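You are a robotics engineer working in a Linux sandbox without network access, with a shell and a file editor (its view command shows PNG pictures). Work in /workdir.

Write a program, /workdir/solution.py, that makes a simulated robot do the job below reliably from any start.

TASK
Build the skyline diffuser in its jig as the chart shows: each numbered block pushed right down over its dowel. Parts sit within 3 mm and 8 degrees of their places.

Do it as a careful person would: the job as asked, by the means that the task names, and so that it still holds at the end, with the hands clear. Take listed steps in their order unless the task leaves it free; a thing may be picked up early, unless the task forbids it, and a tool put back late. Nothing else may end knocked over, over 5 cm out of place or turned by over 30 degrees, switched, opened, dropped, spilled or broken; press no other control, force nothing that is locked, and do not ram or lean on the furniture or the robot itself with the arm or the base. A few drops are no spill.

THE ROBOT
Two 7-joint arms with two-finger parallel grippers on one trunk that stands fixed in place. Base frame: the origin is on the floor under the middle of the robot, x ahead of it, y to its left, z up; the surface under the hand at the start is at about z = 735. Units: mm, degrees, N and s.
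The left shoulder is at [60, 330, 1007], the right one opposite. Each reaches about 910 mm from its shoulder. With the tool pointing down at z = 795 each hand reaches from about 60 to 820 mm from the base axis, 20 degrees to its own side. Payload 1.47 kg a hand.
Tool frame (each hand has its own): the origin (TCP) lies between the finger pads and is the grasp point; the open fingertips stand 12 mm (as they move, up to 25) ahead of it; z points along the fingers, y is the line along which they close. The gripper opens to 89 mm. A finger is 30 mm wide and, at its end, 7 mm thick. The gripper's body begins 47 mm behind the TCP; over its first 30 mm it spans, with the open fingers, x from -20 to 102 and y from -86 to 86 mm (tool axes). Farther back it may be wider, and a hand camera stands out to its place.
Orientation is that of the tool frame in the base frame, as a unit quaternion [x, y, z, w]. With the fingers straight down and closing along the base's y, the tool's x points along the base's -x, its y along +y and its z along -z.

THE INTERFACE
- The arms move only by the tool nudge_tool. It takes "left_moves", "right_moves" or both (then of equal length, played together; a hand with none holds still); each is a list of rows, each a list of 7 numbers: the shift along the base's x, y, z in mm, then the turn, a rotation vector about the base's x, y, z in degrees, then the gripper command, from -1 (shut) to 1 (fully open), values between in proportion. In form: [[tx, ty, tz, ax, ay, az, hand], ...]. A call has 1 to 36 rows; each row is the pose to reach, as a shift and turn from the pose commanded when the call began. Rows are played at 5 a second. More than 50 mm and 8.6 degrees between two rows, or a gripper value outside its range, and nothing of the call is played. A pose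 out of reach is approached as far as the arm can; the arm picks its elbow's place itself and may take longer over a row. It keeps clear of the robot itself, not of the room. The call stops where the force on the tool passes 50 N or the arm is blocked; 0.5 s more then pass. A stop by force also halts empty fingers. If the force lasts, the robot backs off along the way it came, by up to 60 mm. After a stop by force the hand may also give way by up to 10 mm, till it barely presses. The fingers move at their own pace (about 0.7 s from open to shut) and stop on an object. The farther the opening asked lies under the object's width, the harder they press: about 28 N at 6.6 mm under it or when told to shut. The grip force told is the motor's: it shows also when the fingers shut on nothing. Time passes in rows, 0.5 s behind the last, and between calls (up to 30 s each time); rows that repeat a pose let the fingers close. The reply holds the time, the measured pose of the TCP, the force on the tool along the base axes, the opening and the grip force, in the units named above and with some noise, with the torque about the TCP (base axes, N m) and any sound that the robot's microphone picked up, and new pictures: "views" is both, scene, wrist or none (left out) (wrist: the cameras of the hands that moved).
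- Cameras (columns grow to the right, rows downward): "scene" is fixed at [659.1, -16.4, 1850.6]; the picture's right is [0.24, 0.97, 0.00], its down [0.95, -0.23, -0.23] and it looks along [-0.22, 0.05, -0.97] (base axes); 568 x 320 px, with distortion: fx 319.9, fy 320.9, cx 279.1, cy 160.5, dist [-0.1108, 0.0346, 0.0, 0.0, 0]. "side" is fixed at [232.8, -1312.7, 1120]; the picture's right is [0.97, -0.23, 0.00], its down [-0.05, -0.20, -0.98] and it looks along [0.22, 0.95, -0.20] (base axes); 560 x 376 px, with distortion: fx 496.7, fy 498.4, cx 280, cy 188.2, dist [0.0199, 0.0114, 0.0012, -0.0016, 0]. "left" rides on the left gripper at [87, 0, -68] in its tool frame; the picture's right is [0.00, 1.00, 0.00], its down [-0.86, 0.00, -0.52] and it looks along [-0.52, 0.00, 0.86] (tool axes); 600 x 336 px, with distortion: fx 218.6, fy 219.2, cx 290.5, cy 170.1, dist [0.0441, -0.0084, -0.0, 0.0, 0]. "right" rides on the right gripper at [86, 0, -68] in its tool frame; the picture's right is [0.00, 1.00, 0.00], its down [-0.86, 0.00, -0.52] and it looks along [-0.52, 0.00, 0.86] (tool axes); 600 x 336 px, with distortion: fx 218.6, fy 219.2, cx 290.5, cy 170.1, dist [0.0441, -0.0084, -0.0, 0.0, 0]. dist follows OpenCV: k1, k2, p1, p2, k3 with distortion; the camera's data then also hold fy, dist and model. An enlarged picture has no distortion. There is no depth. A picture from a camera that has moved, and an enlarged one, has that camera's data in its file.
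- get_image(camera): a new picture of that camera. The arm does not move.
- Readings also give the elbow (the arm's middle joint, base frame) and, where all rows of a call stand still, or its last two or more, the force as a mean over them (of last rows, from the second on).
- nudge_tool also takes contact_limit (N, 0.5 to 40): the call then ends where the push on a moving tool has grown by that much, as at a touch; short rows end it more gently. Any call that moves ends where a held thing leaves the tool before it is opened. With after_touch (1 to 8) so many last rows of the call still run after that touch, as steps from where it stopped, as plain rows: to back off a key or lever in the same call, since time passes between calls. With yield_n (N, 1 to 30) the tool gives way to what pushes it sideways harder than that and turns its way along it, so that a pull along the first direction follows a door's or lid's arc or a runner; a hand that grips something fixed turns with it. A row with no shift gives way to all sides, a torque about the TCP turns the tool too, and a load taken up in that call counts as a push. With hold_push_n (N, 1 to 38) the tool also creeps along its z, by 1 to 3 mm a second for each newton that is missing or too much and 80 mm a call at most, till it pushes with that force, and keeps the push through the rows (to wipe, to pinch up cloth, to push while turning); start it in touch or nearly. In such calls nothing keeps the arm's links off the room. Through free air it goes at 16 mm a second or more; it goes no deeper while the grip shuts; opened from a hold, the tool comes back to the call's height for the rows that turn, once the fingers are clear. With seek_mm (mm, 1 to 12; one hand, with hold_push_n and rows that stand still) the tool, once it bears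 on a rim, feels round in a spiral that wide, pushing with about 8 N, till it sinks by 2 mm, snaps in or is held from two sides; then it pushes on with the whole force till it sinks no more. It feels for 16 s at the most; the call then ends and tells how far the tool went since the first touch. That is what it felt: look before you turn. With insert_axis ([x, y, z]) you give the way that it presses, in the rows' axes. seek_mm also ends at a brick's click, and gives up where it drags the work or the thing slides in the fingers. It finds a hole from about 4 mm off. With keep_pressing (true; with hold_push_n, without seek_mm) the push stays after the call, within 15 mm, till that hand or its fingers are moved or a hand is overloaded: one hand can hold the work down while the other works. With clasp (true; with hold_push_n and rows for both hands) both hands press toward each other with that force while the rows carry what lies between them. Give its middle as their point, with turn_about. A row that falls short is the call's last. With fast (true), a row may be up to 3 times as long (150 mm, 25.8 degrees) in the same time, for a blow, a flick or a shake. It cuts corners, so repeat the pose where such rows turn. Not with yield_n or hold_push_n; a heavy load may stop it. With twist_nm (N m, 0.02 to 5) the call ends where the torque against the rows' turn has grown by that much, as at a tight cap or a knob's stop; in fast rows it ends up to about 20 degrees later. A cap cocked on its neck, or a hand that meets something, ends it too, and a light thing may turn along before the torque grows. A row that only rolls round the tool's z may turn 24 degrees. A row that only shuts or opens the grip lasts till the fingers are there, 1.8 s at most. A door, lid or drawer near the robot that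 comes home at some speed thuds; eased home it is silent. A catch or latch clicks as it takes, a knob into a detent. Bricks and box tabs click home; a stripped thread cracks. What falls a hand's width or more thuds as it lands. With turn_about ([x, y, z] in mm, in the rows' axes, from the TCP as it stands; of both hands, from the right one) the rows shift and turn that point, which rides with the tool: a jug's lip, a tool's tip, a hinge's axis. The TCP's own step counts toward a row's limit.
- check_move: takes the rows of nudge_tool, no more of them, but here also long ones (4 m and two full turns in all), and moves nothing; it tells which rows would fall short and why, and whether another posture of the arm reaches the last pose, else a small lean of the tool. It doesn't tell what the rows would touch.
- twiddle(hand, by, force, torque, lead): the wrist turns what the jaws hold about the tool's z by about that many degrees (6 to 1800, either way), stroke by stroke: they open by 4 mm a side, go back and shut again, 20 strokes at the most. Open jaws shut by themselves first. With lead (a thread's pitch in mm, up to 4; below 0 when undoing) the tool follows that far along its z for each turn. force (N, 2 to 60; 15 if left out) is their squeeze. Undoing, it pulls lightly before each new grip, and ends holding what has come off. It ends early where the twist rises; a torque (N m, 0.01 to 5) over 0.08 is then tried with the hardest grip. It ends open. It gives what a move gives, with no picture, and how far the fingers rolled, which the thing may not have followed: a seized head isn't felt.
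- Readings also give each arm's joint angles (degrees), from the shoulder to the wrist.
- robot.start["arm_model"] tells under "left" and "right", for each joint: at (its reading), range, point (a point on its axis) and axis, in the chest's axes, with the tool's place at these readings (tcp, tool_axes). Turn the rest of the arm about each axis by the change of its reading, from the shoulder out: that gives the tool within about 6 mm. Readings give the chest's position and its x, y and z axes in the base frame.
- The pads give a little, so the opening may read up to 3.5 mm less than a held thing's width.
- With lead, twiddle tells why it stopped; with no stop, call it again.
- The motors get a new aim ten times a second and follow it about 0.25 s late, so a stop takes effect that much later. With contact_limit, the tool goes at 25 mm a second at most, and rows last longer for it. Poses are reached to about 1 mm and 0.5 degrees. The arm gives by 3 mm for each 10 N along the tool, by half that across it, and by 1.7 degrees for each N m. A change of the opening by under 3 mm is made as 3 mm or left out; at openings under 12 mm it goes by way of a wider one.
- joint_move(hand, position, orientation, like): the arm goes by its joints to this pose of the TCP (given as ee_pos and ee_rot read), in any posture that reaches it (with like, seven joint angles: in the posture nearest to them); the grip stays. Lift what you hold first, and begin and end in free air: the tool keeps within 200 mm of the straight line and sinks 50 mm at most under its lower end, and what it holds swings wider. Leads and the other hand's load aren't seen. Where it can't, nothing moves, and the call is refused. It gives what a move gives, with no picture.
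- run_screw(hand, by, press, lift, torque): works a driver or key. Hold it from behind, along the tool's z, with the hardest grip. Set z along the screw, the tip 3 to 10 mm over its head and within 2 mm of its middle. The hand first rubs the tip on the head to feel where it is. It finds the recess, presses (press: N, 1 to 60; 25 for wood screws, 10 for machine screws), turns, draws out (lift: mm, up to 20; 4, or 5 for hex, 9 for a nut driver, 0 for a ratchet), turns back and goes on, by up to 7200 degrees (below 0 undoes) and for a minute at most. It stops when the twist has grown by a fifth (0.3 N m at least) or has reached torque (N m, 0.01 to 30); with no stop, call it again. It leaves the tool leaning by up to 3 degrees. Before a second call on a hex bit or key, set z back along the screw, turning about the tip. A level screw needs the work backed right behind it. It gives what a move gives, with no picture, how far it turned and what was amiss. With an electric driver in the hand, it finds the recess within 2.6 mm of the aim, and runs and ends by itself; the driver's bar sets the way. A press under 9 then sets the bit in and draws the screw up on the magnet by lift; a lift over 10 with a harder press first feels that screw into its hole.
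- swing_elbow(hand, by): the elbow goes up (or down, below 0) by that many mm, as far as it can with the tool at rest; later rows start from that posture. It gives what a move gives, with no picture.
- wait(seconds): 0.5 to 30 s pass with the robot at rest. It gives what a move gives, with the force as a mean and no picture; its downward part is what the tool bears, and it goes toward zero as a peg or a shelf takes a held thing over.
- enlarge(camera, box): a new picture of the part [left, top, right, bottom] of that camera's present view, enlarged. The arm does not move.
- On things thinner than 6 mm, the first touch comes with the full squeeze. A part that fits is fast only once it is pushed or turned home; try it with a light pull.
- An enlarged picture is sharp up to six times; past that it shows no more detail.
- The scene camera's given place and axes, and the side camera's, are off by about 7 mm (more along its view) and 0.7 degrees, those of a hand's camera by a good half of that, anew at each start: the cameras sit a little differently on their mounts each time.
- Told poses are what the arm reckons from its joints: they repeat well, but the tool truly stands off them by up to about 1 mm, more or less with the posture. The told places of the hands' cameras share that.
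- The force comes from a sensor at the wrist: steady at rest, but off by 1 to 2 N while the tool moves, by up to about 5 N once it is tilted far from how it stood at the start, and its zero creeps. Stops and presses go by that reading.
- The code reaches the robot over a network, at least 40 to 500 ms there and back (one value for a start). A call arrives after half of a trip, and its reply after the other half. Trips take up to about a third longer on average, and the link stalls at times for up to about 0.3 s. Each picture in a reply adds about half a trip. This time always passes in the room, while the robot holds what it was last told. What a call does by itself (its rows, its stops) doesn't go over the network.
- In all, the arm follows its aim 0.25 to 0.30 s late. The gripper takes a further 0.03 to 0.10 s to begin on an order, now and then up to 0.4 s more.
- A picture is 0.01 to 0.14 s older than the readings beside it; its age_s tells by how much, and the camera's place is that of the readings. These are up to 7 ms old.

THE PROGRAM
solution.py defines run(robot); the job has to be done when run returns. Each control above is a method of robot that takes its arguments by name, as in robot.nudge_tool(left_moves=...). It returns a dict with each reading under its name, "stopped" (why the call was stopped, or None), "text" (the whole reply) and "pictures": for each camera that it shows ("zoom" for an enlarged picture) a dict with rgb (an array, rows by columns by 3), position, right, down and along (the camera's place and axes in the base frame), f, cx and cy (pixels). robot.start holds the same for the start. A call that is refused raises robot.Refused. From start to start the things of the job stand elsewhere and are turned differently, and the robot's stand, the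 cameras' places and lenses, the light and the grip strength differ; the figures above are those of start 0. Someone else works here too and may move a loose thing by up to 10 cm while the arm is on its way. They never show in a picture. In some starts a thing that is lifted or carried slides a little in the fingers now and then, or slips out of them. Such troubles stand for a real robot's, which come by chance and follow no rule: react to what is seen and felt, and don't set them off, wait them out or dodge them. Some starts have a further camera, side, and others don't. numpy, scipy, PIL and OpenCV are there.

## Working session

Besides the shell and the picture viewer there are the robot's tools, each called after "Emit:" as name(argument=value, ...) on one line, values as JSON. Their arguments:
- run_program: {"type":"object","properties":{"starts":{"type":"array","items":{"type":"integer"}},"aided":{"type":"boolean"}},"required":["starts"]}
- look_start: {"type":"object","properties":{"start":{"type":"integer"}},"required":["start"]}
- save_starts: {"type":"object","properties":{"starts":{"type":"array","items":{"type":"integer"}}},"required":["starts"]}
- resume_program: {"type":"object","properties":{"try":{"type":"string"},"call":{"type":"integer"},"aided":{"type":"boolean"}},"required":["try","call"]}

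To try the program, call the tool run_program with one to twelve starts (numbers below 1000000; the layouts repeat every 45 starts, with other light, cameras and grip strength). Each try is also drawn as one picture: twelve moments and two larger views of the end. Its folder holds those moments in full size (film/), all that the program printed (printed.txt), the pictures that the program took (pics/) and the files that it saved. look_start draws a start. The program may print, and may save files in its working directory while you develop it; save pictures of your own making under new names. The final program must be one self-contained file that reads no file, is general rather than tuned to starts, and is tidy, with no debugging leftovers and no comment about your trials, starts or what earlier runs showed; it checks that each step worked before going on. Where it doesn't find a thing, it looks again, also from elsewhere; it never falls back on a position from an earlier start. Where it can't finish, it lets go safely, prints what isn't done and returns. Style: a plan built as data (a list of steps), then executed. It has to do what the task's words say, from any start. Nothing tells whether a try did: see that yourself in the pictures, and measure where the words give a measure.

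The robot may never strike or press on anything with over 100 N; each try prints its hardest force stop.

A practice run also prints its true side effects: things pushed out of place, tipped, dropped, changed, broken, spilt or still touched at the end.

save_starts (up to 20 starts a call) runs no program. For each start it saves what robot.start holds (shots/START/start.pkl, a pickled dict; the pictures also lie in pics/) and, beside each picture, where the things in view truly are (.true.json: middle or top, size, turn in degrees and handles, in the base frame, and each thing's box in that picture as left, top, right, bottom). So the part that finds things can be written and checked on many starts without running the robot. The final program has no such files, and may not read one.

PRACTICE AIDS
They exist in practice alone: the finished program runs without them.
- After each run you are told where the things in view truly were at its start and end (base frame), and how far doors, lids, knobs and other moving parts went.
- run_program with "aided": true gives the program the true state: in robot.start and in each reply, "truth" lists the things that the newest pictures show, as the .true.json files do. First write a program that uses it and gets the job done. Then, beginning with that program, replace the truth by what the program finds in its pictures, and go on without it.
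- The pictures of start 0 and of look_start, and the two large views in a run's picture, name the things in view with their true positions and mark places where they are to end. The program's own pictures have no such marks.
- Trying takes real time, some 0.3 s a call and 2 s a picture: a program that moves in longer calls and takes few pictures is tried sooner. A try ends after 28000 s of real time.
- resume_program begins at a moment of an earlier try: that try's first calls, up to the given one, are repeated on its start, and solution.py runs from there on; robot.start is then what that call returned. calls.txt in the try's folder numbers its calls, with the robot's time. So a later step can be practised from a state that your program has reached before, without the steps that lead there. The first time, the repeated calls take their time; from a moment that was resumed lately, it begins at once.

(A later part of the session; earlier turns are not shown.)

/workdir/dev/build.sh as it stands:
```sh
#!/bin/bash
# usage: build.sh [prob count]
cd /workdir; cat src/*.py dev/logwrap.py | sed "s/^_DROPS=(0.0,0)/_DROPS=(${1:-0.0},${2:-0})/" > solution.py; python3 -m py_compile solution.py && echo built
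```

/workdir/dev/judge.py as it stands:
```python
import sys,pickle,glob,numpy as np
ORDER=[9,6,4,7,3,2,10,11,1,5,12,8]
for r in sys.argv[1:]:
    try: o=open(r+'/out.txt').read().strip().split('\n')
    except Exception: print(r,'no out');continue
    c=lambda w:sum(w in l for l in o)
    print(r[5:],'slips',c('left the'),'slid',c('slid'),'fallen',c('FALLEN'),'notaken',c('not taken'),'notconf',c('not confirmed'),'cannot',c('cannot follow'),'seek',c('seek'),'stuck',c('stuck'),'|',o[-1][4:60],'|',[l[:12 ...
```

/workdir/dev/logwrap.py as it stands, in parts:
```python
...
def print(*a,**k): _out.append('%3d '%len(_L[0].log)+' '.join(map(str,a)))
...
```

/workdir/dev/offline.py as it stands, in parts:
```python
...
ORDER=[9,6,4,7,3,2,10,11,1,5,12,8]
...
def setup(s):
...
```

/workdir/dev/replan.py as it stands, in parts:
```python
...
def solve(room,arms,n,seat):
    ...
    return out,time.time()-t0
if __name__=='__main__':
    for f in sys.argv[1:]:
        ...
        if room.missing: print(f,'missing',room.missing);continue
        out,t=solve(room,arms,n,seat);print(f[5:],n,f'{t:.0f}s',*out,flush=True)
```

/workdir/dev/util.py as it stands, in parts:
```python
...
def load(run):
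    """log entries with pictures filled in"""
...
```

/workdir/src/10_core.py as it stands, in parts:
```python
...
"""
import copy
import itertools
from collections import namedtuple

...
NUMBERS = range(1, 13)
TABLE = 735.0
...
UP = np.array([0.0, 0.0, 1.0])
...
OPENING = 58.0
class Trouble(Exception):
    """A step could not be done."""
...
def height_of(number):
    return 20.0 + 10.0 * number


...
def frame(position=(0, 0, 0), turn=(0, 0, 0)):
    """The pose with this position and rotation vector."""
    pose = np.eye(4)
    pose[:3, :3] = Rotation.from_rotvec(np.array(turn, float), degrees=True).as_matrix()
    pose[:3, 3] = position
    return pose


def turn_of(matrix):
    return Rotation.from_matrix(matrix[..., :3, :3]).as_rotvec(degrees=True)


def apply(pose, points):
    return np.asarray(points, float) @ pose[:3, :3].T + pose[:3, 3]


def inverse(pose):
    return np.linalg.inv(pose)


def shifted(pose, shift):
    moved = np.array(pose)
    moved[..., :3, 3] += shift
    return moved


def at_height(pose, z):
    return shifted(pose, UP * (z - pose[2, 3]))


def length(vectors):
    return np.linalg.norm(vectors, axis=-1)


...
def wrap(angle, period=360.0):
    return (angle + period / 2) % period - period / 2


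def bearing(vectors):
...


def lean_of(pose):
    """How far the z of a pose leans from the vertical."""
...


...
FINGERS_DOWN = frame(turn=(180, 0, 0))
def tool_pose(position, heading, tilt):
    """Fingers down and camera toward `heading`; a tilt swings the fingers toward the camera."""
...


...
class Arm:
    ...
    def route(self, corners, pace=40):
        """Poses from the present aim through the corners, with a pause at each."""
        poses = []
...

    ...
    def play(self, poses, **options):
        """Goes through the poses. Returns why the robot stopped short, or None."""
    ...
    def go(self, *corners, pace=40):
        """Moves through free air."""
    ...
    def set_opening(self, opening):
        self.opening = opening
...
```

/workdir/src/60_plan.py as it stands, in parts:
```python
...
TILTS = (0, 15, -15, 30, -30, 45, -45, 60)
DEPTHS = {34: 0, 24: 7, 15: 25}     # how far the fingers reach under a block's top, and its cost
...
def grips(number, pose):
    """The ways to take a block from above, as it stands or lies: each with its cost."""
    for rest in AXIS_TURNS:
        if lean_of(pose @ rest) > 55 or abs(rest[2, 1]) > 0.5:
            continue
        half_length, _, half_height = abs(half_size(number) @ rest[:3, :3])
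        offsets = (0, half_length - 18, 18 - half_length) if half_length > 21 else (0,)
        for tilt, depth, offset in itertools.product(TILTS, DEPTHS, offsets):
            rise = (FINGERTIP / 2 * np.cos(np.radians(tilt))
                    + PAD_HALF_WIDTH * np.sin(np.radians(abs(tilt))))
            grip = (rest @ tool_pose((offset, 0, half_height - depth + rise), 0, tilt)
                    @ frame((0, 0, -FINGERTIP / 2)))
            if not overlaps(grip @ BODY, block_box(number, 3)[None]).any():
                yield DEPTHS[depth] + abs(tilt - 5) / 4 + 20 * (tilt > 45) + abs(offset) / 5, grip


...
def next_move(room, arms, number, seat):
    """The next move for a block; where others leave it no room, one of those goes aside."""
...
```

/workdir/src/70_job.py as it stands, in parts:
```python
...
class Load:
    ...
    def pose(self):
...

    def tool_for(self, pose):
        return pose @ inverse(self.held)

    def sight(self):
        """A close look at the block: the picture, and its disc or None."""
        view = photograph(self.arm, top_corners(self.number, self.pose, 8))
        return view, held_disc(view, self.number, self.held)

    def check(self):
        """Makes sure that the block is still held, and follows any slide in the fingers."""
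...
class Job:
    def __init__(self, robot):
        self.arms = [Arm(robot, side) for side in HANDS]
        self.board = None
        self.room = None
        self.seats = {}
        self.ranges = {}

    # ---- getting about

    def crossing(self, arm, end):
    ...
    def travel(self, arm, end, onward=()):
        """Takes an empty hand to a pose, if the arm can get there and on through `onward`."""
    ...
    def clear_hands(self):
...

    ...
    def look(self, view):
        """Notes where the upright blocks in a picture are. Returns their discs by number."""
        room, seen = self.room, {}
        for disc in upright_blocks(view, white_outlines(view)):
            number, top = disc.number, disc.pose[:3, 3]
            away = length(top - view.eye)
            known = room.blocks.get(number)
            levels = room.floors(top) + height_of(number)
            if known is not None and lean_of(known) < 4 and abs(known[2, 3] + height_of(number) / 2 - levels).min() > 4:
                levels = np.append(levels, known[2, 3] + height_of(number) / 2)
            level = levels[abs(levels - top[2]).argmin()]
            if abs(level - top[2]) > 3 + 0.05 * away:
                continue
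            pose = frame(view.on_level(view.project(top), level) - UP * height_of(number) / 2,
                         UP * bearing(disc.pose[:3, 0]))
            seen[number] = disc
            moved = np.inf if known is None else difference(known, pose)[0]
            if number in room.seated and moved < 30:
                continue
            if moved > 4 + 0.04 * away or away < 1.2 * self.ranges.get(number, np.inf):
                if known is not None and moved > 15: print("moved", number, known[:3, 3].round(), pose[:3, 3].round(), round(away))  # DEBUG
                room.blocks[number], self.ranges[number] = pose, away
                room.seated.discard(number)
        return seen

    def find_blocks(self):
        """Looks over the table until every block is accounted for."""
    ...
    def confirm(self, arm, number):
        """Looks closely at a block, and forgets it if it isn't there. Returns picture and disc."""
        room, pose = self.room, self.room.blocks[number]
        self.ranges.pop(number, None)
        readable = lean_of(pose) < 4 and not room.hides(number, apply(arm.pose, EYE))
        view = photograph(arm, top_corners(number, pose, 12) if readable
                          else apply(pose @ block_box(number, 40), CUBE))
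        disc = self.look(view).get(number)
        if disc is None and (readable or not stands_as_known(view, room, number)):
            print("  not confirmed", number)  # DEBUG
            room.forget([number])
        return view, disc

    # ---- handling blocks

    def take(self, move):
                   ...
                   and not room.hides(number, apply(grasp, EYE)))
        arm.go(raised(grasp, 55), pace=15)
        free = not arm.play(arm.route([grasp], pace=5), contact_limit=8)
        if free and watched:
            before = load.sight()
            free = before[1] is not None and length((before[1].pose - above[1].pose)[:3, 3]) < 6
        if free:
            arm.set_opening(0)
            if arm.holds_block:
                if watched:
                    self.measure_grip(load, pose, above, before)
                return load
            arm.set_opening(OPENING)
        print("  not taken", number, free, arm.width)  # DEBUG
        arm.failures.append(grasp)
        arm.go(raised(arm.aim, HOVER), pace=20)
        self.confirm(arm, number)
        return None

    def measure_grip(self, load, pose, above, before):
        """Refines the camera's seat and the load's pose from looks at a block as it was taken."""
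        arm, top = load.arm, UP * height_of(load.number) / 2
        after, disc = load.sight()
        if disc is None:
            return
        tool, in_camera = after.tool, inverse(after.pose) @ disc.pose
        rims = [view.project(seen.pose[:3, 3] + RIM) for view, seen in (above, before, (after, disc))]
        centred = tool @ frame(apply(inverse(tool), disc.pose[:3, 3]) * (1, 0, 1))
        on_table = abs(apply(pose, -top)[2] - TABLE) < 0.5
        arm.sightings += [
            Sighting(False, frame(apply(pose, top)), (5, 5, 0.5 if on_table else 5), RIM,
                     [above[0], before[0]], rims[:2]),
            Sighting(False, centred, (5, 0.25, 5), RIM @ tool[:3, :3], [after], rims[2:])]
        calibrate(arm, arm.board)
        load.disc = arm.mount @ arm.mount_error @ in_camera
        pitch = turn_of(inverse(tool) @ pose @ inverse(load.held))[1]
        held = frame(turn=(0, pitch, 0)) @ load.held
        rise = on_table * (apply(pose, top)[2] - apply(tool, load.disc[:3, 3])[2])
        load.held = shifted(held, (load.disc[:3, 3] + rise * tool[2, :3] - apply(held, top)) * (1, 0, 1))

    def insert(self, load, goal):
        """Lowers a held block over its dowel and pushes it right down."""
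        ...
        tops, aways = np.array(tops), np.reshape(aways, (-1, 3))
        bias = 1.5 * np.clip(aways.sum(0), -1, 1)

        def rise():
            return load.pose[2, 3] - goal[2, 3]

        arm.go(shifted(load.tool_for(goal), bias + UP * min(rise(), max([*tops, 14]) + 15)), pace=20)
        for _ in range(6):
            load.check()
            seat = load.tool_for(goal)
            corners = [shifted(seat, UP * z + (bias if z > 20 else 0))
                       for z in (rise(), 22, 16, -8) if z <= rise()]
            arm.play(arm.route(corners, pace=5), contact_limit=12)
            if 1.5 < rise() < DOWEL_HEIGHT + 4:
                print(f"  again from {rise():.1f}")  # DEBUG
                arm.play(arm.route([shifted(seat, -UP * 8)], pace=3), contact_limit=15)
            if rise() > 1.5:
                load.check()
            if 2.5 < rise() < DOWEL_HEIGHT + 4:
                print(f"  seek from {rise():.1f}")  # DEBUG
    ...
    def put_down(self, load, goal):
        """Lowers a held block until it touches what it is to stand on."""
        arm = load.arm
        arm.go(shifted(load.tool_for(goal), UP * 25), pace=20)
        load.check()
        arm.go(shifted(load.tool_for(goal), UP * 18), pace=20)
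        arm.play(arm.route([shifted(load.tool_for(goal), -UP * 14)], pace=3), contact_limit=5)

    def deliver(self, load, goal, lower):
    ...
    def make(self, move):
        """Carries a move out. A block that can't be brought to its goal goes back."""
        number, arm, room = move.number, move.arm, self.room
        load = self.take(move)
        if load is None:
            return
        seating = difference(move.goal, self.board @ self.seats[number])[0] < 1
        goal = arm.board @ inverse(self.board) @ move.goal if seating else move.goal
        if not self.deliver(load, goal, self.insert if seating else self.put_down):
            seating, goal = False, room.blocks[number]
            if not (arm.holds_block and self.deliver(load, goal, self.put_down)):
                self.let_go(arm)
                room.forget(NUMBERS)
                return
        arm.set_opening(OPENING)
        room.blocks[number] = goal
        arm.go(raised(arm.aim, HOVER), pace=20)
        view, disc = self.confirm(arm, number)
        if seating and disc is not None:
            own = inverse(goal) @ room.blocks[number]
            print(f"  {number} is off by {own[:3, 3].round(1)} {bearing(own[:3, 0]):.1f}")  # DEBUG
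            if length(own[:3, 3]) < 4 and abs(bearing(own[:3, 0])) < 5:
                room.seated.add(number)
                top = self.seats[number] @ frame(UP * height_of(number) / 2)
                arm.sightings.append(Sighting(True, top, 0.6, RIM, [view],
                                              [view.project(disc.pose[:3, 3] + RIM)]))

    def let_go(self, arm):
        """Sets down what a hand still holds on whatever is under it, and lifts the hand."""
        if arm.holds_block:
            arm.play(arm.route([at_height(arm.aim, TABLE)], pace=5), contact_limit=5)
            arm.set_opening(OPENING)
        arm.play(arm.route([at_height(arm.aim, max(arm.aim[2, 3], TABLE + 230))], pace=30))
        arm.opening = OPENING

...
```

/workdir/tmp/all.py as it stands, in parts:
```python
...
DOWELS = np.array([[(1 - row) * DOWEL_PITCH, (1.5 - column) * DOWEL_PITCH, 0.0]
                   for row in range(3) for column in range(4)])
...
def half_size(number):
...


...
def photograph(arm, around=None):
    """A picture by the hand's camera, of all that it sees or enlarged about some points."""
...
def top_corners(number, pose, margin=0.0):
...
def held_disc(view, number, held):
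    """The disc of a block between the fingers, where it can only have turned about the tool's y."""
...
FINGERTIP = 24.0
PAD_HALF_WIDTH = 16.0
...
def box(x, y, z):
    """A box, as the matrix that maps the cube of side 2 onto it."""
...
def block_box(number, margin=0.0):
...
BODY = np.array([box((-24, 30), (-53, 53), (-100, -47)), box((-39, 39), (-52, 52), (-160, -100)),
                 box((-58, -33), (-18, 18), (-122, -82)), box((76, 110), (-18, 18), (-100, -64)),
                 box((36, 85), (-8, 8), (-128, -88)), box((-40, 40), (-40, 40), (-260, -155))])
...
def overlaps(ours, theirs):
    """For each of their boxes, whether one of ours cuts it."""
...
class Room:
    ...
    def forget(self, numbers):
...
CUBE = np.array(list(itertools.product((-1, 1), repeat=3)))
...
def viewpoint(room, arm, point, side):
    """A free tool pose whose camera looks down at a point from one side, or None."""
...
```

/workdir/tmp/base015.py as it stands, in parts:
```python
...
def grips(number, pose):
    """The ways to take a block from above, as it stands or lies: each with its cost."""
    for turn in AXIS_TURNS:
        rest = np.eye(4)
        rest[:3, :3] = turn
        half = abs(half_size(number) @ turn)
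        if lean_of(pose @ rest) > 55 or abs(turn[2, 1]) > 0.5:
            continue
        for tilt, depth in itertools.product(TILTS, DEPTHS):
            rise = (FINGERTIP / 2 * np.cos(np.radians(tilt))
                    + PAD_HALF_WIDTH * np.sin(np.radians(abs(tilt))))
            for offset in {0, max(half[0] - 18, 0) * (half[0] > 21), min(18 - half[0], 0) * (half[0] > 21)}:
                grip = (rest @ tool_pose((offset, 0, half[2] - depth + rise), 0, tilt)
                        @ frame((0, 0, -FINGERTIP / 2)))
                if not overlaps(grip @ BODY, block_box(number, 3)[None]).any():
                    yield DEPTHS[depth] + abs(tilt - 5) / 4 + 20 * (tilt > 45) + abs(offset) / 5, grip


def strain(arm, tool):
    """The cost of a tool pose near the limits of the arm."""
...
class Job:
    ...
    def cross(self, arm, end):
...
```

View /workdir/tmp/a.png

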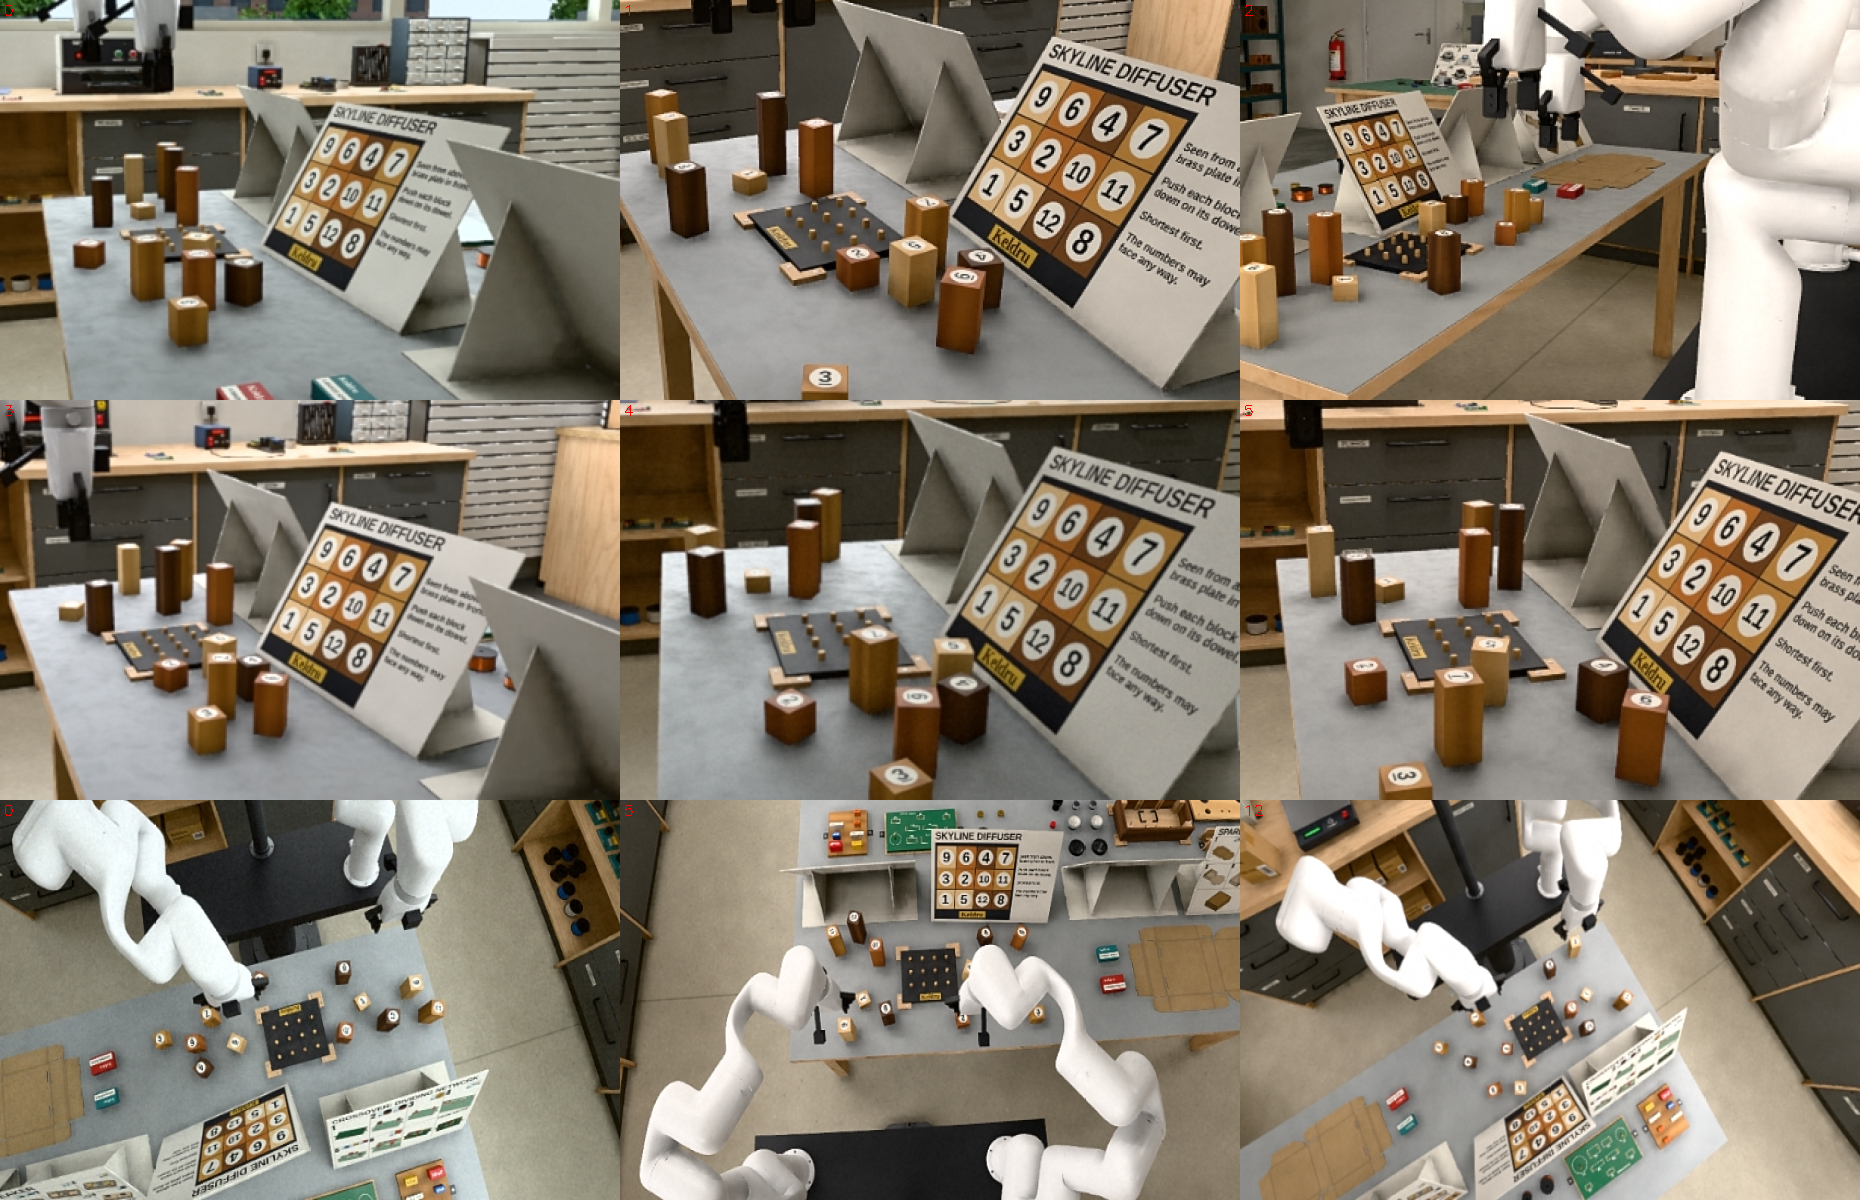

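```bash
cd /workdir && cp -r src tmp/src_v19 && python3 - <<'E'
import re
def sub(f,a,b):
    s=open(f).read();assert s.count(a)==1,(f,a,s.count(a));open(f,'w').write(s.replace(a,b))
J='src/70_job.py'
sub('src/10_core.py','from collections import namedtuple','from collections import Counter, namedtuple')
sub(J,'''        view = photograph(self.arm, top_corners(self.number, self.pose, 8))
        return view, held_disc(view, self.number, self.held)
''','''        for margin in (8, 28):
            view = photograph(self.arm, top_corners(self.number, self.pose, margin))
            disc = held_disc(view, self.number, self.held)
            if disc:
                break
        return view, disc
''')
sub(J,'''    def tool_for(self, pose):
''','''    def rise(self, goal):
        return self.pose[2, 3] - goal[2, 3]

    def tool_for(self, pose):
''')
sub(J,'''        self.ranges = {}

''','''        self.ranges = {}
        self.misread = Counter()

''')
sub(J,'''            if abs(level - top[2]) > 3 + 0.05 * away:
                continue
''','''            if abs(level - top[2]) > 3 + 0.05 * away or (self.misread[number] > 1 and away > 200):
                continue
''')
sub(J,'''            room.forget([number])
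        return view, disc
''','''            room.forget([number])
            self.misread[number] += 1
        return view, disc
''')
sub(J,'''            if arm.holds_block:
                if watched:
''','''            if arm.holds_block:
                self.misread[number] = 0
                if watched:
''')
sub(J,'''        pitch = turn_of(inverse(tool) @ pose @ inverse(load.held))[1]
''','''        leans = lean_of(disc.pose) > 3
        pitch = np.degrees(np.cross(load.held[:3, 2], (disc.pose if leans else pose)[:3, 2] @ tool[:3, :3])[1])
''')
sub(J,'''
        def rise():
            return load.pose[2, 3] - goal[2, 3]

        arm.go(shifted(load.tool_for(goal), bias + UP * min(rise(), max([*tops, 14]) + 15)), pace=20)
''','''        arm.go(shifted(load.tool_for(goal), bias + UP * min(rise(), max([*tops, 14]) + 30)), pace=20)
''')
s=open(J).read();s=s.replace('rise()','load.rise(goal)');open(J,'w').write(s)
sub(J,'''        arm = load.arm
        arm.go(shifted(load.tool_for(goal), UP * 25), pace=20)
        load.check()
        arm.go(shifted(load.tool_for(goal), UP * 18), pace=20)
        arm.play(arm.route([shifted(load.tool_for(goal), -UP * 14)], pace=3), contact_limit=5)
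''','''        load.check()
        corners = [shifted(load.tool_for(goal), UP * z) for z in (load.rise(goal), -14)]
        load.arm.play(load.arm.route(corners, pace=4), contact_limit=5)
''')
sub(J,'''                self.let_go(arm)
                room.forget(NUMBERS)
                return
''','''                self.let_go()
                return
''')
a=open(J).read();i=a.index('    def let_go(self, arm):')
a=a[:i]+'''    def let_go(self):
        """Sets down what a hand still holds and lifts the hands; loose blocks are sought anew."""
        for arm in self.arms:
            if arm.holds_block:
                arm.play(arm.route([at_height(arm.aim, TABLE)], pace=5), contact_limit=5)
                arm.set_opening(OPENING)
            if arm.aim[2, 3] < TABLE + 230:
                arm.play(arm.route([at_height(arm.aim, TABLE + 230)], pace=30))
            arm.opening = OPENING
        if self.room:
            self.room.forget(NUMBERS)

    def seat(self, last):
        """Moves blocks until this one and all shorter ones are seen to sit right down."""
        for _ in range(20):
            number = min(set(range(1, last + 1)) - self.room.seated, default=None)
            if number is None:
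                return
            self.find_blocks()
            move = next_move(self.room, self.arms, number, self.board @ self.seats[number])
            if move is None:
                raise Trouble(f"no way was found to bring block {number} to its dowel")
            print(f"move {move.number} {move.arm.side} cost {move.cost:.0f} lean {lean_of(self.room.blocks[move.number] @ move.grip @ FINGERS_DOWN):.0f}>{lean_of(move.goal @ move.grip @ FINGERS_DOWN):.0f} from {self.room.blocks[move.number][:3, 3].round()} {self.room.blocks[move.number][:3, 2].round(1)} to {move.goal[:3, 3].round()} {move.goal[:3, 2].round(1)}")  # DEBUG
            self.make(move)
        raise Trouble(f"block {number} did not go down over its dowel")

    def inspect(self):
        """Looks down at each seated block. One that is no longer in its place counts as loose."""
        room, seen = self.room, {}
        for number in sorted(room.seated):
            top = apply(room.blocks[number], UP * height_of(number) / 2)
            for arm in sorted(self.arms, key=lambda arm: length(arm.shoulder - top)):
                tool = None if number in seen else viewpoint(room, arm, top, 0 * UP)
                if tool is not None and self.travel(arm, tool):
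                    seen.update(self.look(photograph(arm, top + CUBE * (70, 70, 20))))
            if number in seen: own = inverse(self.board @ self.seats[number]) @ seen[number].pose; print(f"  inspect {number} {(own[:3, 3] - UP * height_of(number) / 2).round(1)} {wrap(bearing(own[:3, 0]), 90):.1f}")  # DEBUG
            if number not in seen or not self.sits(number, seen[number], 3):
                print("  UNSEATED", number)  # DEBUG
                room.seated.discard(number)

    def sits(self, number, disc, leeway=0):
        """Whether a disc is where that of a seated block has to be."""
        own = inverse(self.board @ self.seats[number] @ frame(UP * height_of(number) / 2)) @ disc.pose
        return length(own[:3, 3]) < 5 + leeway and abs(wrap(bearing(own[:3, 0]), 90)) < 6.5

    def check_all(self):
        """Checks the finished diffuser, and seats anew what has been knocked loose."""
        self.inspect()
        self.seat(max(NUMBERS))


def run(robot):
    job = Job(robot)
    plan = [("get the hands ready", job.clear_hands, ()), ("find the board", job.find_board, ())]
    plan += [(f"set up the {arm.side} camera", job.calibrate, (arm,)) for arm in job.arms]
    plan += [("read the chart", job.read_chart, ()), ("find the blocks", job.find_blocks, ())]
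    plan += [(f"seat block {number}", job.seat, (number,)) for number in NUMBERS]
    plan += [("check all blocks", job.check_all, ()), ("take the hands away", job.clear_hands, ())]

    failures = 0
    while plan and failures < 3:
        name, step, arguments = plan[0]
        try:
            step(*arguments)
            plan, failures = plan[1:], 0
        except (Trouble, robot.Refused) as trouble:
            print(f"Could not {name}: {trouble}")
            failures += 1
            job.let_go()
    if plan:
        with contextlib.suppress(Trouble, robot.Refused):
            job.clear_hands()
        print("Not done:", ", ".join(name for name, _, _ in plan))
'''
open(J,'w').write(a)
sub('src/10_core.py','import copy\n','import contextlib\nimport copy\n')
P='src/60_plan.py'
sub(P,'''        offsets = (0, half_length - 18, 18 - half_length) if half_length > 21 else (0,)
        for tilt, depth, offset in itertools.product(TILTS, DEPTHS, offsets):
            rise = (FINGERTIP / 2 * np.cos(np.radians(tilt))
                    + PAD_HALF_WIDTH * np.sin(np.radians(abs(tilt))))
            grip = (rest @ tool_pose((offset, 0, half_height - depth + rise), 0, tilt)
                    @ frame((0, 0, -FINGERTIP / 2)))
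            if not overlaps(grip @ BODY, block_box(number, 3)[None]).any():
                yield DEPTHS[depth] + abs(tilt - 5) / 4 + 20 * (tilt > 45) + abs(offset) / 5, grip
''','''        for tilt, depth in itertools.product(TILTS, DEPTHS):
            ahead, under = abs(frame(turn=(0, tilt, 0))[::2, ::2]) @ (PAD_HALF_WIDTH, FINGERTIP / 2)
            offsets = [0, half_length - 18, 18 - half_length] if half_length > 21 else [0]
            if half_length < 21 and abs(tilt) >= 30:
                offsets.append(np.sign(tilt) * (half_length - ahead - 6.5))
            for offset in offsets:
                grip = (rest @ tool_pose((offset, 0, half_height - depth + under), 0, tilt)
                        @ frame((0, 0, -FINGERTIP / 2)))
                if not overlaps(grip @ BODY, block_box(number, 3)[None]).any():
                    yield DEPTHS[depth] + abs(tilt - 5) / 4 + 20 * (tilt > 45) + abs(offset) / 5, grip
''')
E
sed -i "s/if 'Stopped:' in l or 'Error' in l/if 'Could not' in l or 'Error' in l or 'UNSEATED' in l/" dev/judge.py
OMP_NUM_THREADS=1 timeout 500 python3 dev/replan.py runs/019_start35/fallen*.pkl runs/019_start{28,33}/fallen*.pkl
```

```text
019_start35/fallen197.pkl 2 2s 2r/38>[502. -76.][-1.  0.  0.] 2r/38>[502. -76.][0. 0. 1.] 2r/10>[665. -48.][0. 0. 1.]
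019_start28/fallen181.pkl 4 2s 4r/1>[ 568. -379.][-1.  0.  0.] 4r/14>[ 568. -379.][0. 0. 1.] 4r/3>[608.  11.][0. 0. 1.]
019_start28/fallen343.pkl 6 2s 6r/10>[ 496. -305.][-1.  0.  0.] 6r/27>[ 496. -305.][0. 0. 1.] 6r/3>[608.  53.][0. 0. 1.]
019_start28/fallen409.pkl 6 1s 6r/12>[ 496. -305.][0. 0. 1.] 6r/3>[608.  53.][0. 0. 1.]
019_start28/fallen506.pkl 7 2s 7r/13>[ 496. -194.][0. 0. 1.] 7r/1>[608. -31.][0. 0. 1.]
019_start33/fallen220.pkl 6 3s 6r/10>[ 482. -224.][-0.7  0.7  0. ] 6r/15>[ 482. -224.][0. 0. 1.] 6r/3>[608.   3.][0. 0. 1.]
019_start33/fallen292.pkl 6 1s 6r/21>[ 482. -224.][0. 0. 1.] 6r/3>[608.   3.][0. 0. 1.]
019_start33/fallen527.pkl 12 2s 12r/14>[474. 212.][0. 0. 1.] 12l/1>[525. -40.][0. 0. 1.]
```

```bash
cd /workdir && python3 - <<'E'
def sub(f,a,b):
    s=open(f).read();assert s.count(a)==1,(f,a,s.count(a));open(f,'w').write(s.replace(a,b))
J='src/70_job.py'
sub(J,'''        on_table = abs(apply(pose, -top)[2] - TABLE) < 0.5
''','''        leans = lean_of(disc.pose) > 3
        on_table = abs(apply(pose, -top)[2] - TABLE) < 0.5 and not leans
''')
sub(J,'''        leans = lean_of(disc.pose) > 3
        pitch =''','''        pitch =''')
E
cat > dev/randplan.py <<'E'
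import sys;sys.path.insert(0,'dev')
from replan import *
import signal
def case(seed):
    rng=np.random.default_rng(seed)
    while True:
        s=int(rng.choice(sorted(map(int,os.listdir('shots')))));x=setup(s)
        if x and all(p[2,3]>0 for p in x[0].blocks.values()): break
    room,arms,board=x;n=int(rng.integers(1,13))
    seats={k:board@frame(DOWELS[ORDER.index(k)]+UP*height_of(k)/2) for k in NUMBERS}
    for k in range(1,n): room.blocks[k]=seats[k];room.seated.add(k)
    while True:
        t=rng.random();p=room.blocks[n][:3,3]*t+seats[n][:3,3]*(1-t)+rng.normal(0,55,3)
        pitch=rng.choice([90,180,0],p=[.7,.15,.15]);R_=frame(turn=UP*rng.uniform(0,360))@frame(turn=(0,pitch,0))
        p[2]=TABLE+abs(R_[2,:3])@half_size(n);pose=shifted(R_,p)
        if p[0]<board[0,3]-215: continue
        sol=np.array([board@box((-110,88),(-111,111),(-12,0)),board@box((195,600),(-900,900),(-12,263)),room.chart]+[q@block_box(k) for k,q in room.blocks.items() if k!=n])
        if not overlaps((pose@block_box(n,1))[None],sol).any(): break
    room.blocks[n]=pose
    return s,room,arms,n,seats[n],pitch
class TO(Exception): pass
def h(*a): raise TO
if __name__=='__main__':
    signal.signal(signal.SIGALRM,h)
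    for seed in (range(int(sys.argv[1]),int(sys.argv[2])) if len(sys.argv)==3 else map(int,sys.argv[1].split(','))):
        s,room,arms,n,seat,pitch=case(seed);signal.alarm(90)
        try: out,t=solve(room,arms,n,seat)
        except TO: out,t=['TIMEOUT FAIL'],90
        signal.alarm(0)
        print(seed,'s',s,'bx',room.board[0,3],'n',n,'pitch',pitch,'own',apply(inverse(room.board),room.blocks[n][:3,3])[:2].round(),'dir',bearing(room.blocks[n][:3,2 if pitch==90 else 0]).round(),f'{t:.0f}s',*[o.split('>')[0] for o in out],flush=True)
E
(OMP_NUM_THREADS=1 python3 dev/randplan.py 0 150 > tmp/rp0.txt 2>&1 &) ; dev/build.sh 0.3 6; sleep 60; cat tmp/rp0.txt
```

```text
built
0 s 38 bx 615.0 n 8 pitch 90 own [129.  84.] dir -87.0 5s FAIL
1 s 21 bx 615.0 n 7 pitch 90 own [ -80. -342.] dir -62.0 1s 7r/12 7r/4
2 s 37 bx 665.0 n 4 pitch 180 own [  24. -203.] dir -112.0 6s 5r/2 4r/44 4r/16 4r/5
3 s 36 bx 565.0 n 2 pitch 90 own [-70. 187.] dir 155.0 4s 8l/2 2r/16 2l/8
4 s 32 bx 565.0 n 12 pitch 90 own [118. 103.] dir -71.0 3s 12l/24 12l/15 12l/1
5 s 30 bx 515.0 n 10 pitch 90 own [112. 125.] dir -51.0 3s 10l/40 10l/14 10l/1
6 s 20 bx 615.0 n 7 pitch 90 own [-176.  -92.] dir -115.0 2s 7r/22 7r/1
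7 s 28 bx 565.0 n 9 pitch 90 own [-157.  215.] dir -64.0 2s 9l/11 9l/1
8 s 32 bx 565.0 n 4 pitch 180 own [ -96. -285.] dir 176.0 6s 6r/2 4r/38 4r/23 4r/1
9 s 18 bx 615.0 n 11 pitch 90 own [ 85. 172.] dir 2.0 3s 11r/47 11l/13 11r/8
10 s 34 bx 565.0 n 12 pitch 90 own [-26. 158.] dir 5.0 3s 12r/5 12r/12 12r/1
11 s 6 bx 565.0 n 2 pitch 90 own [-130. -142.] dir 127.0 1s 2r/26 2r/10
12 s 27 bx 715.0 n 4 pitch 90 own [  70. -301.] dir -75.0 2s 4r/31 4r/13 4r/10
13 s 40 bx 515.0 n 11 pitch 0 own [ 72. 277.] dir -139.0 2s 12l/1 11l/13
14 s 6 bx 565.0 n 10 pitch 0 own [-53. 179.] dir 79.0 1s 10r/2
15 s 41 bx 615.0 n 9 pitch 90 own [-94. 220.] dir -101.0 1s 9l/15 9l/4
16 s 24 bx 565.0 n 7 pitch 90 own [ -90. -239.] dir 56.0 1s 7r/11 7r/1
17 s 33 bx 565.0 n 11 pitch 90 own [116. 367.] dir -175.0 1s 11l/10 11l/10
18 s 40 bx 515.0 n 5 pitch 90 own [  72. -160.] dir -128.0 3s 5r/11 5r/29 5r/1
19 s 18 bx 615.0 n 5 pitch 90 own [   9. -180.] dir -30.0 2s 5r/16 5r/12 5r/1
20 s 40 bx 515.0 n 4 pitch 90 own [   1. -166.] dir 109.0 4s 5r/7 4r/19 4r/1
21 s 13 bx 565.0 n 10 pitch 0 own [-102.  222.] dir 152.0 1s 10l/2
22 s 34 bx 565.0 n 5 pitch 90 own [  17. -155.] dir 172.0 2s 5r/5 5r/27 5r/1
```

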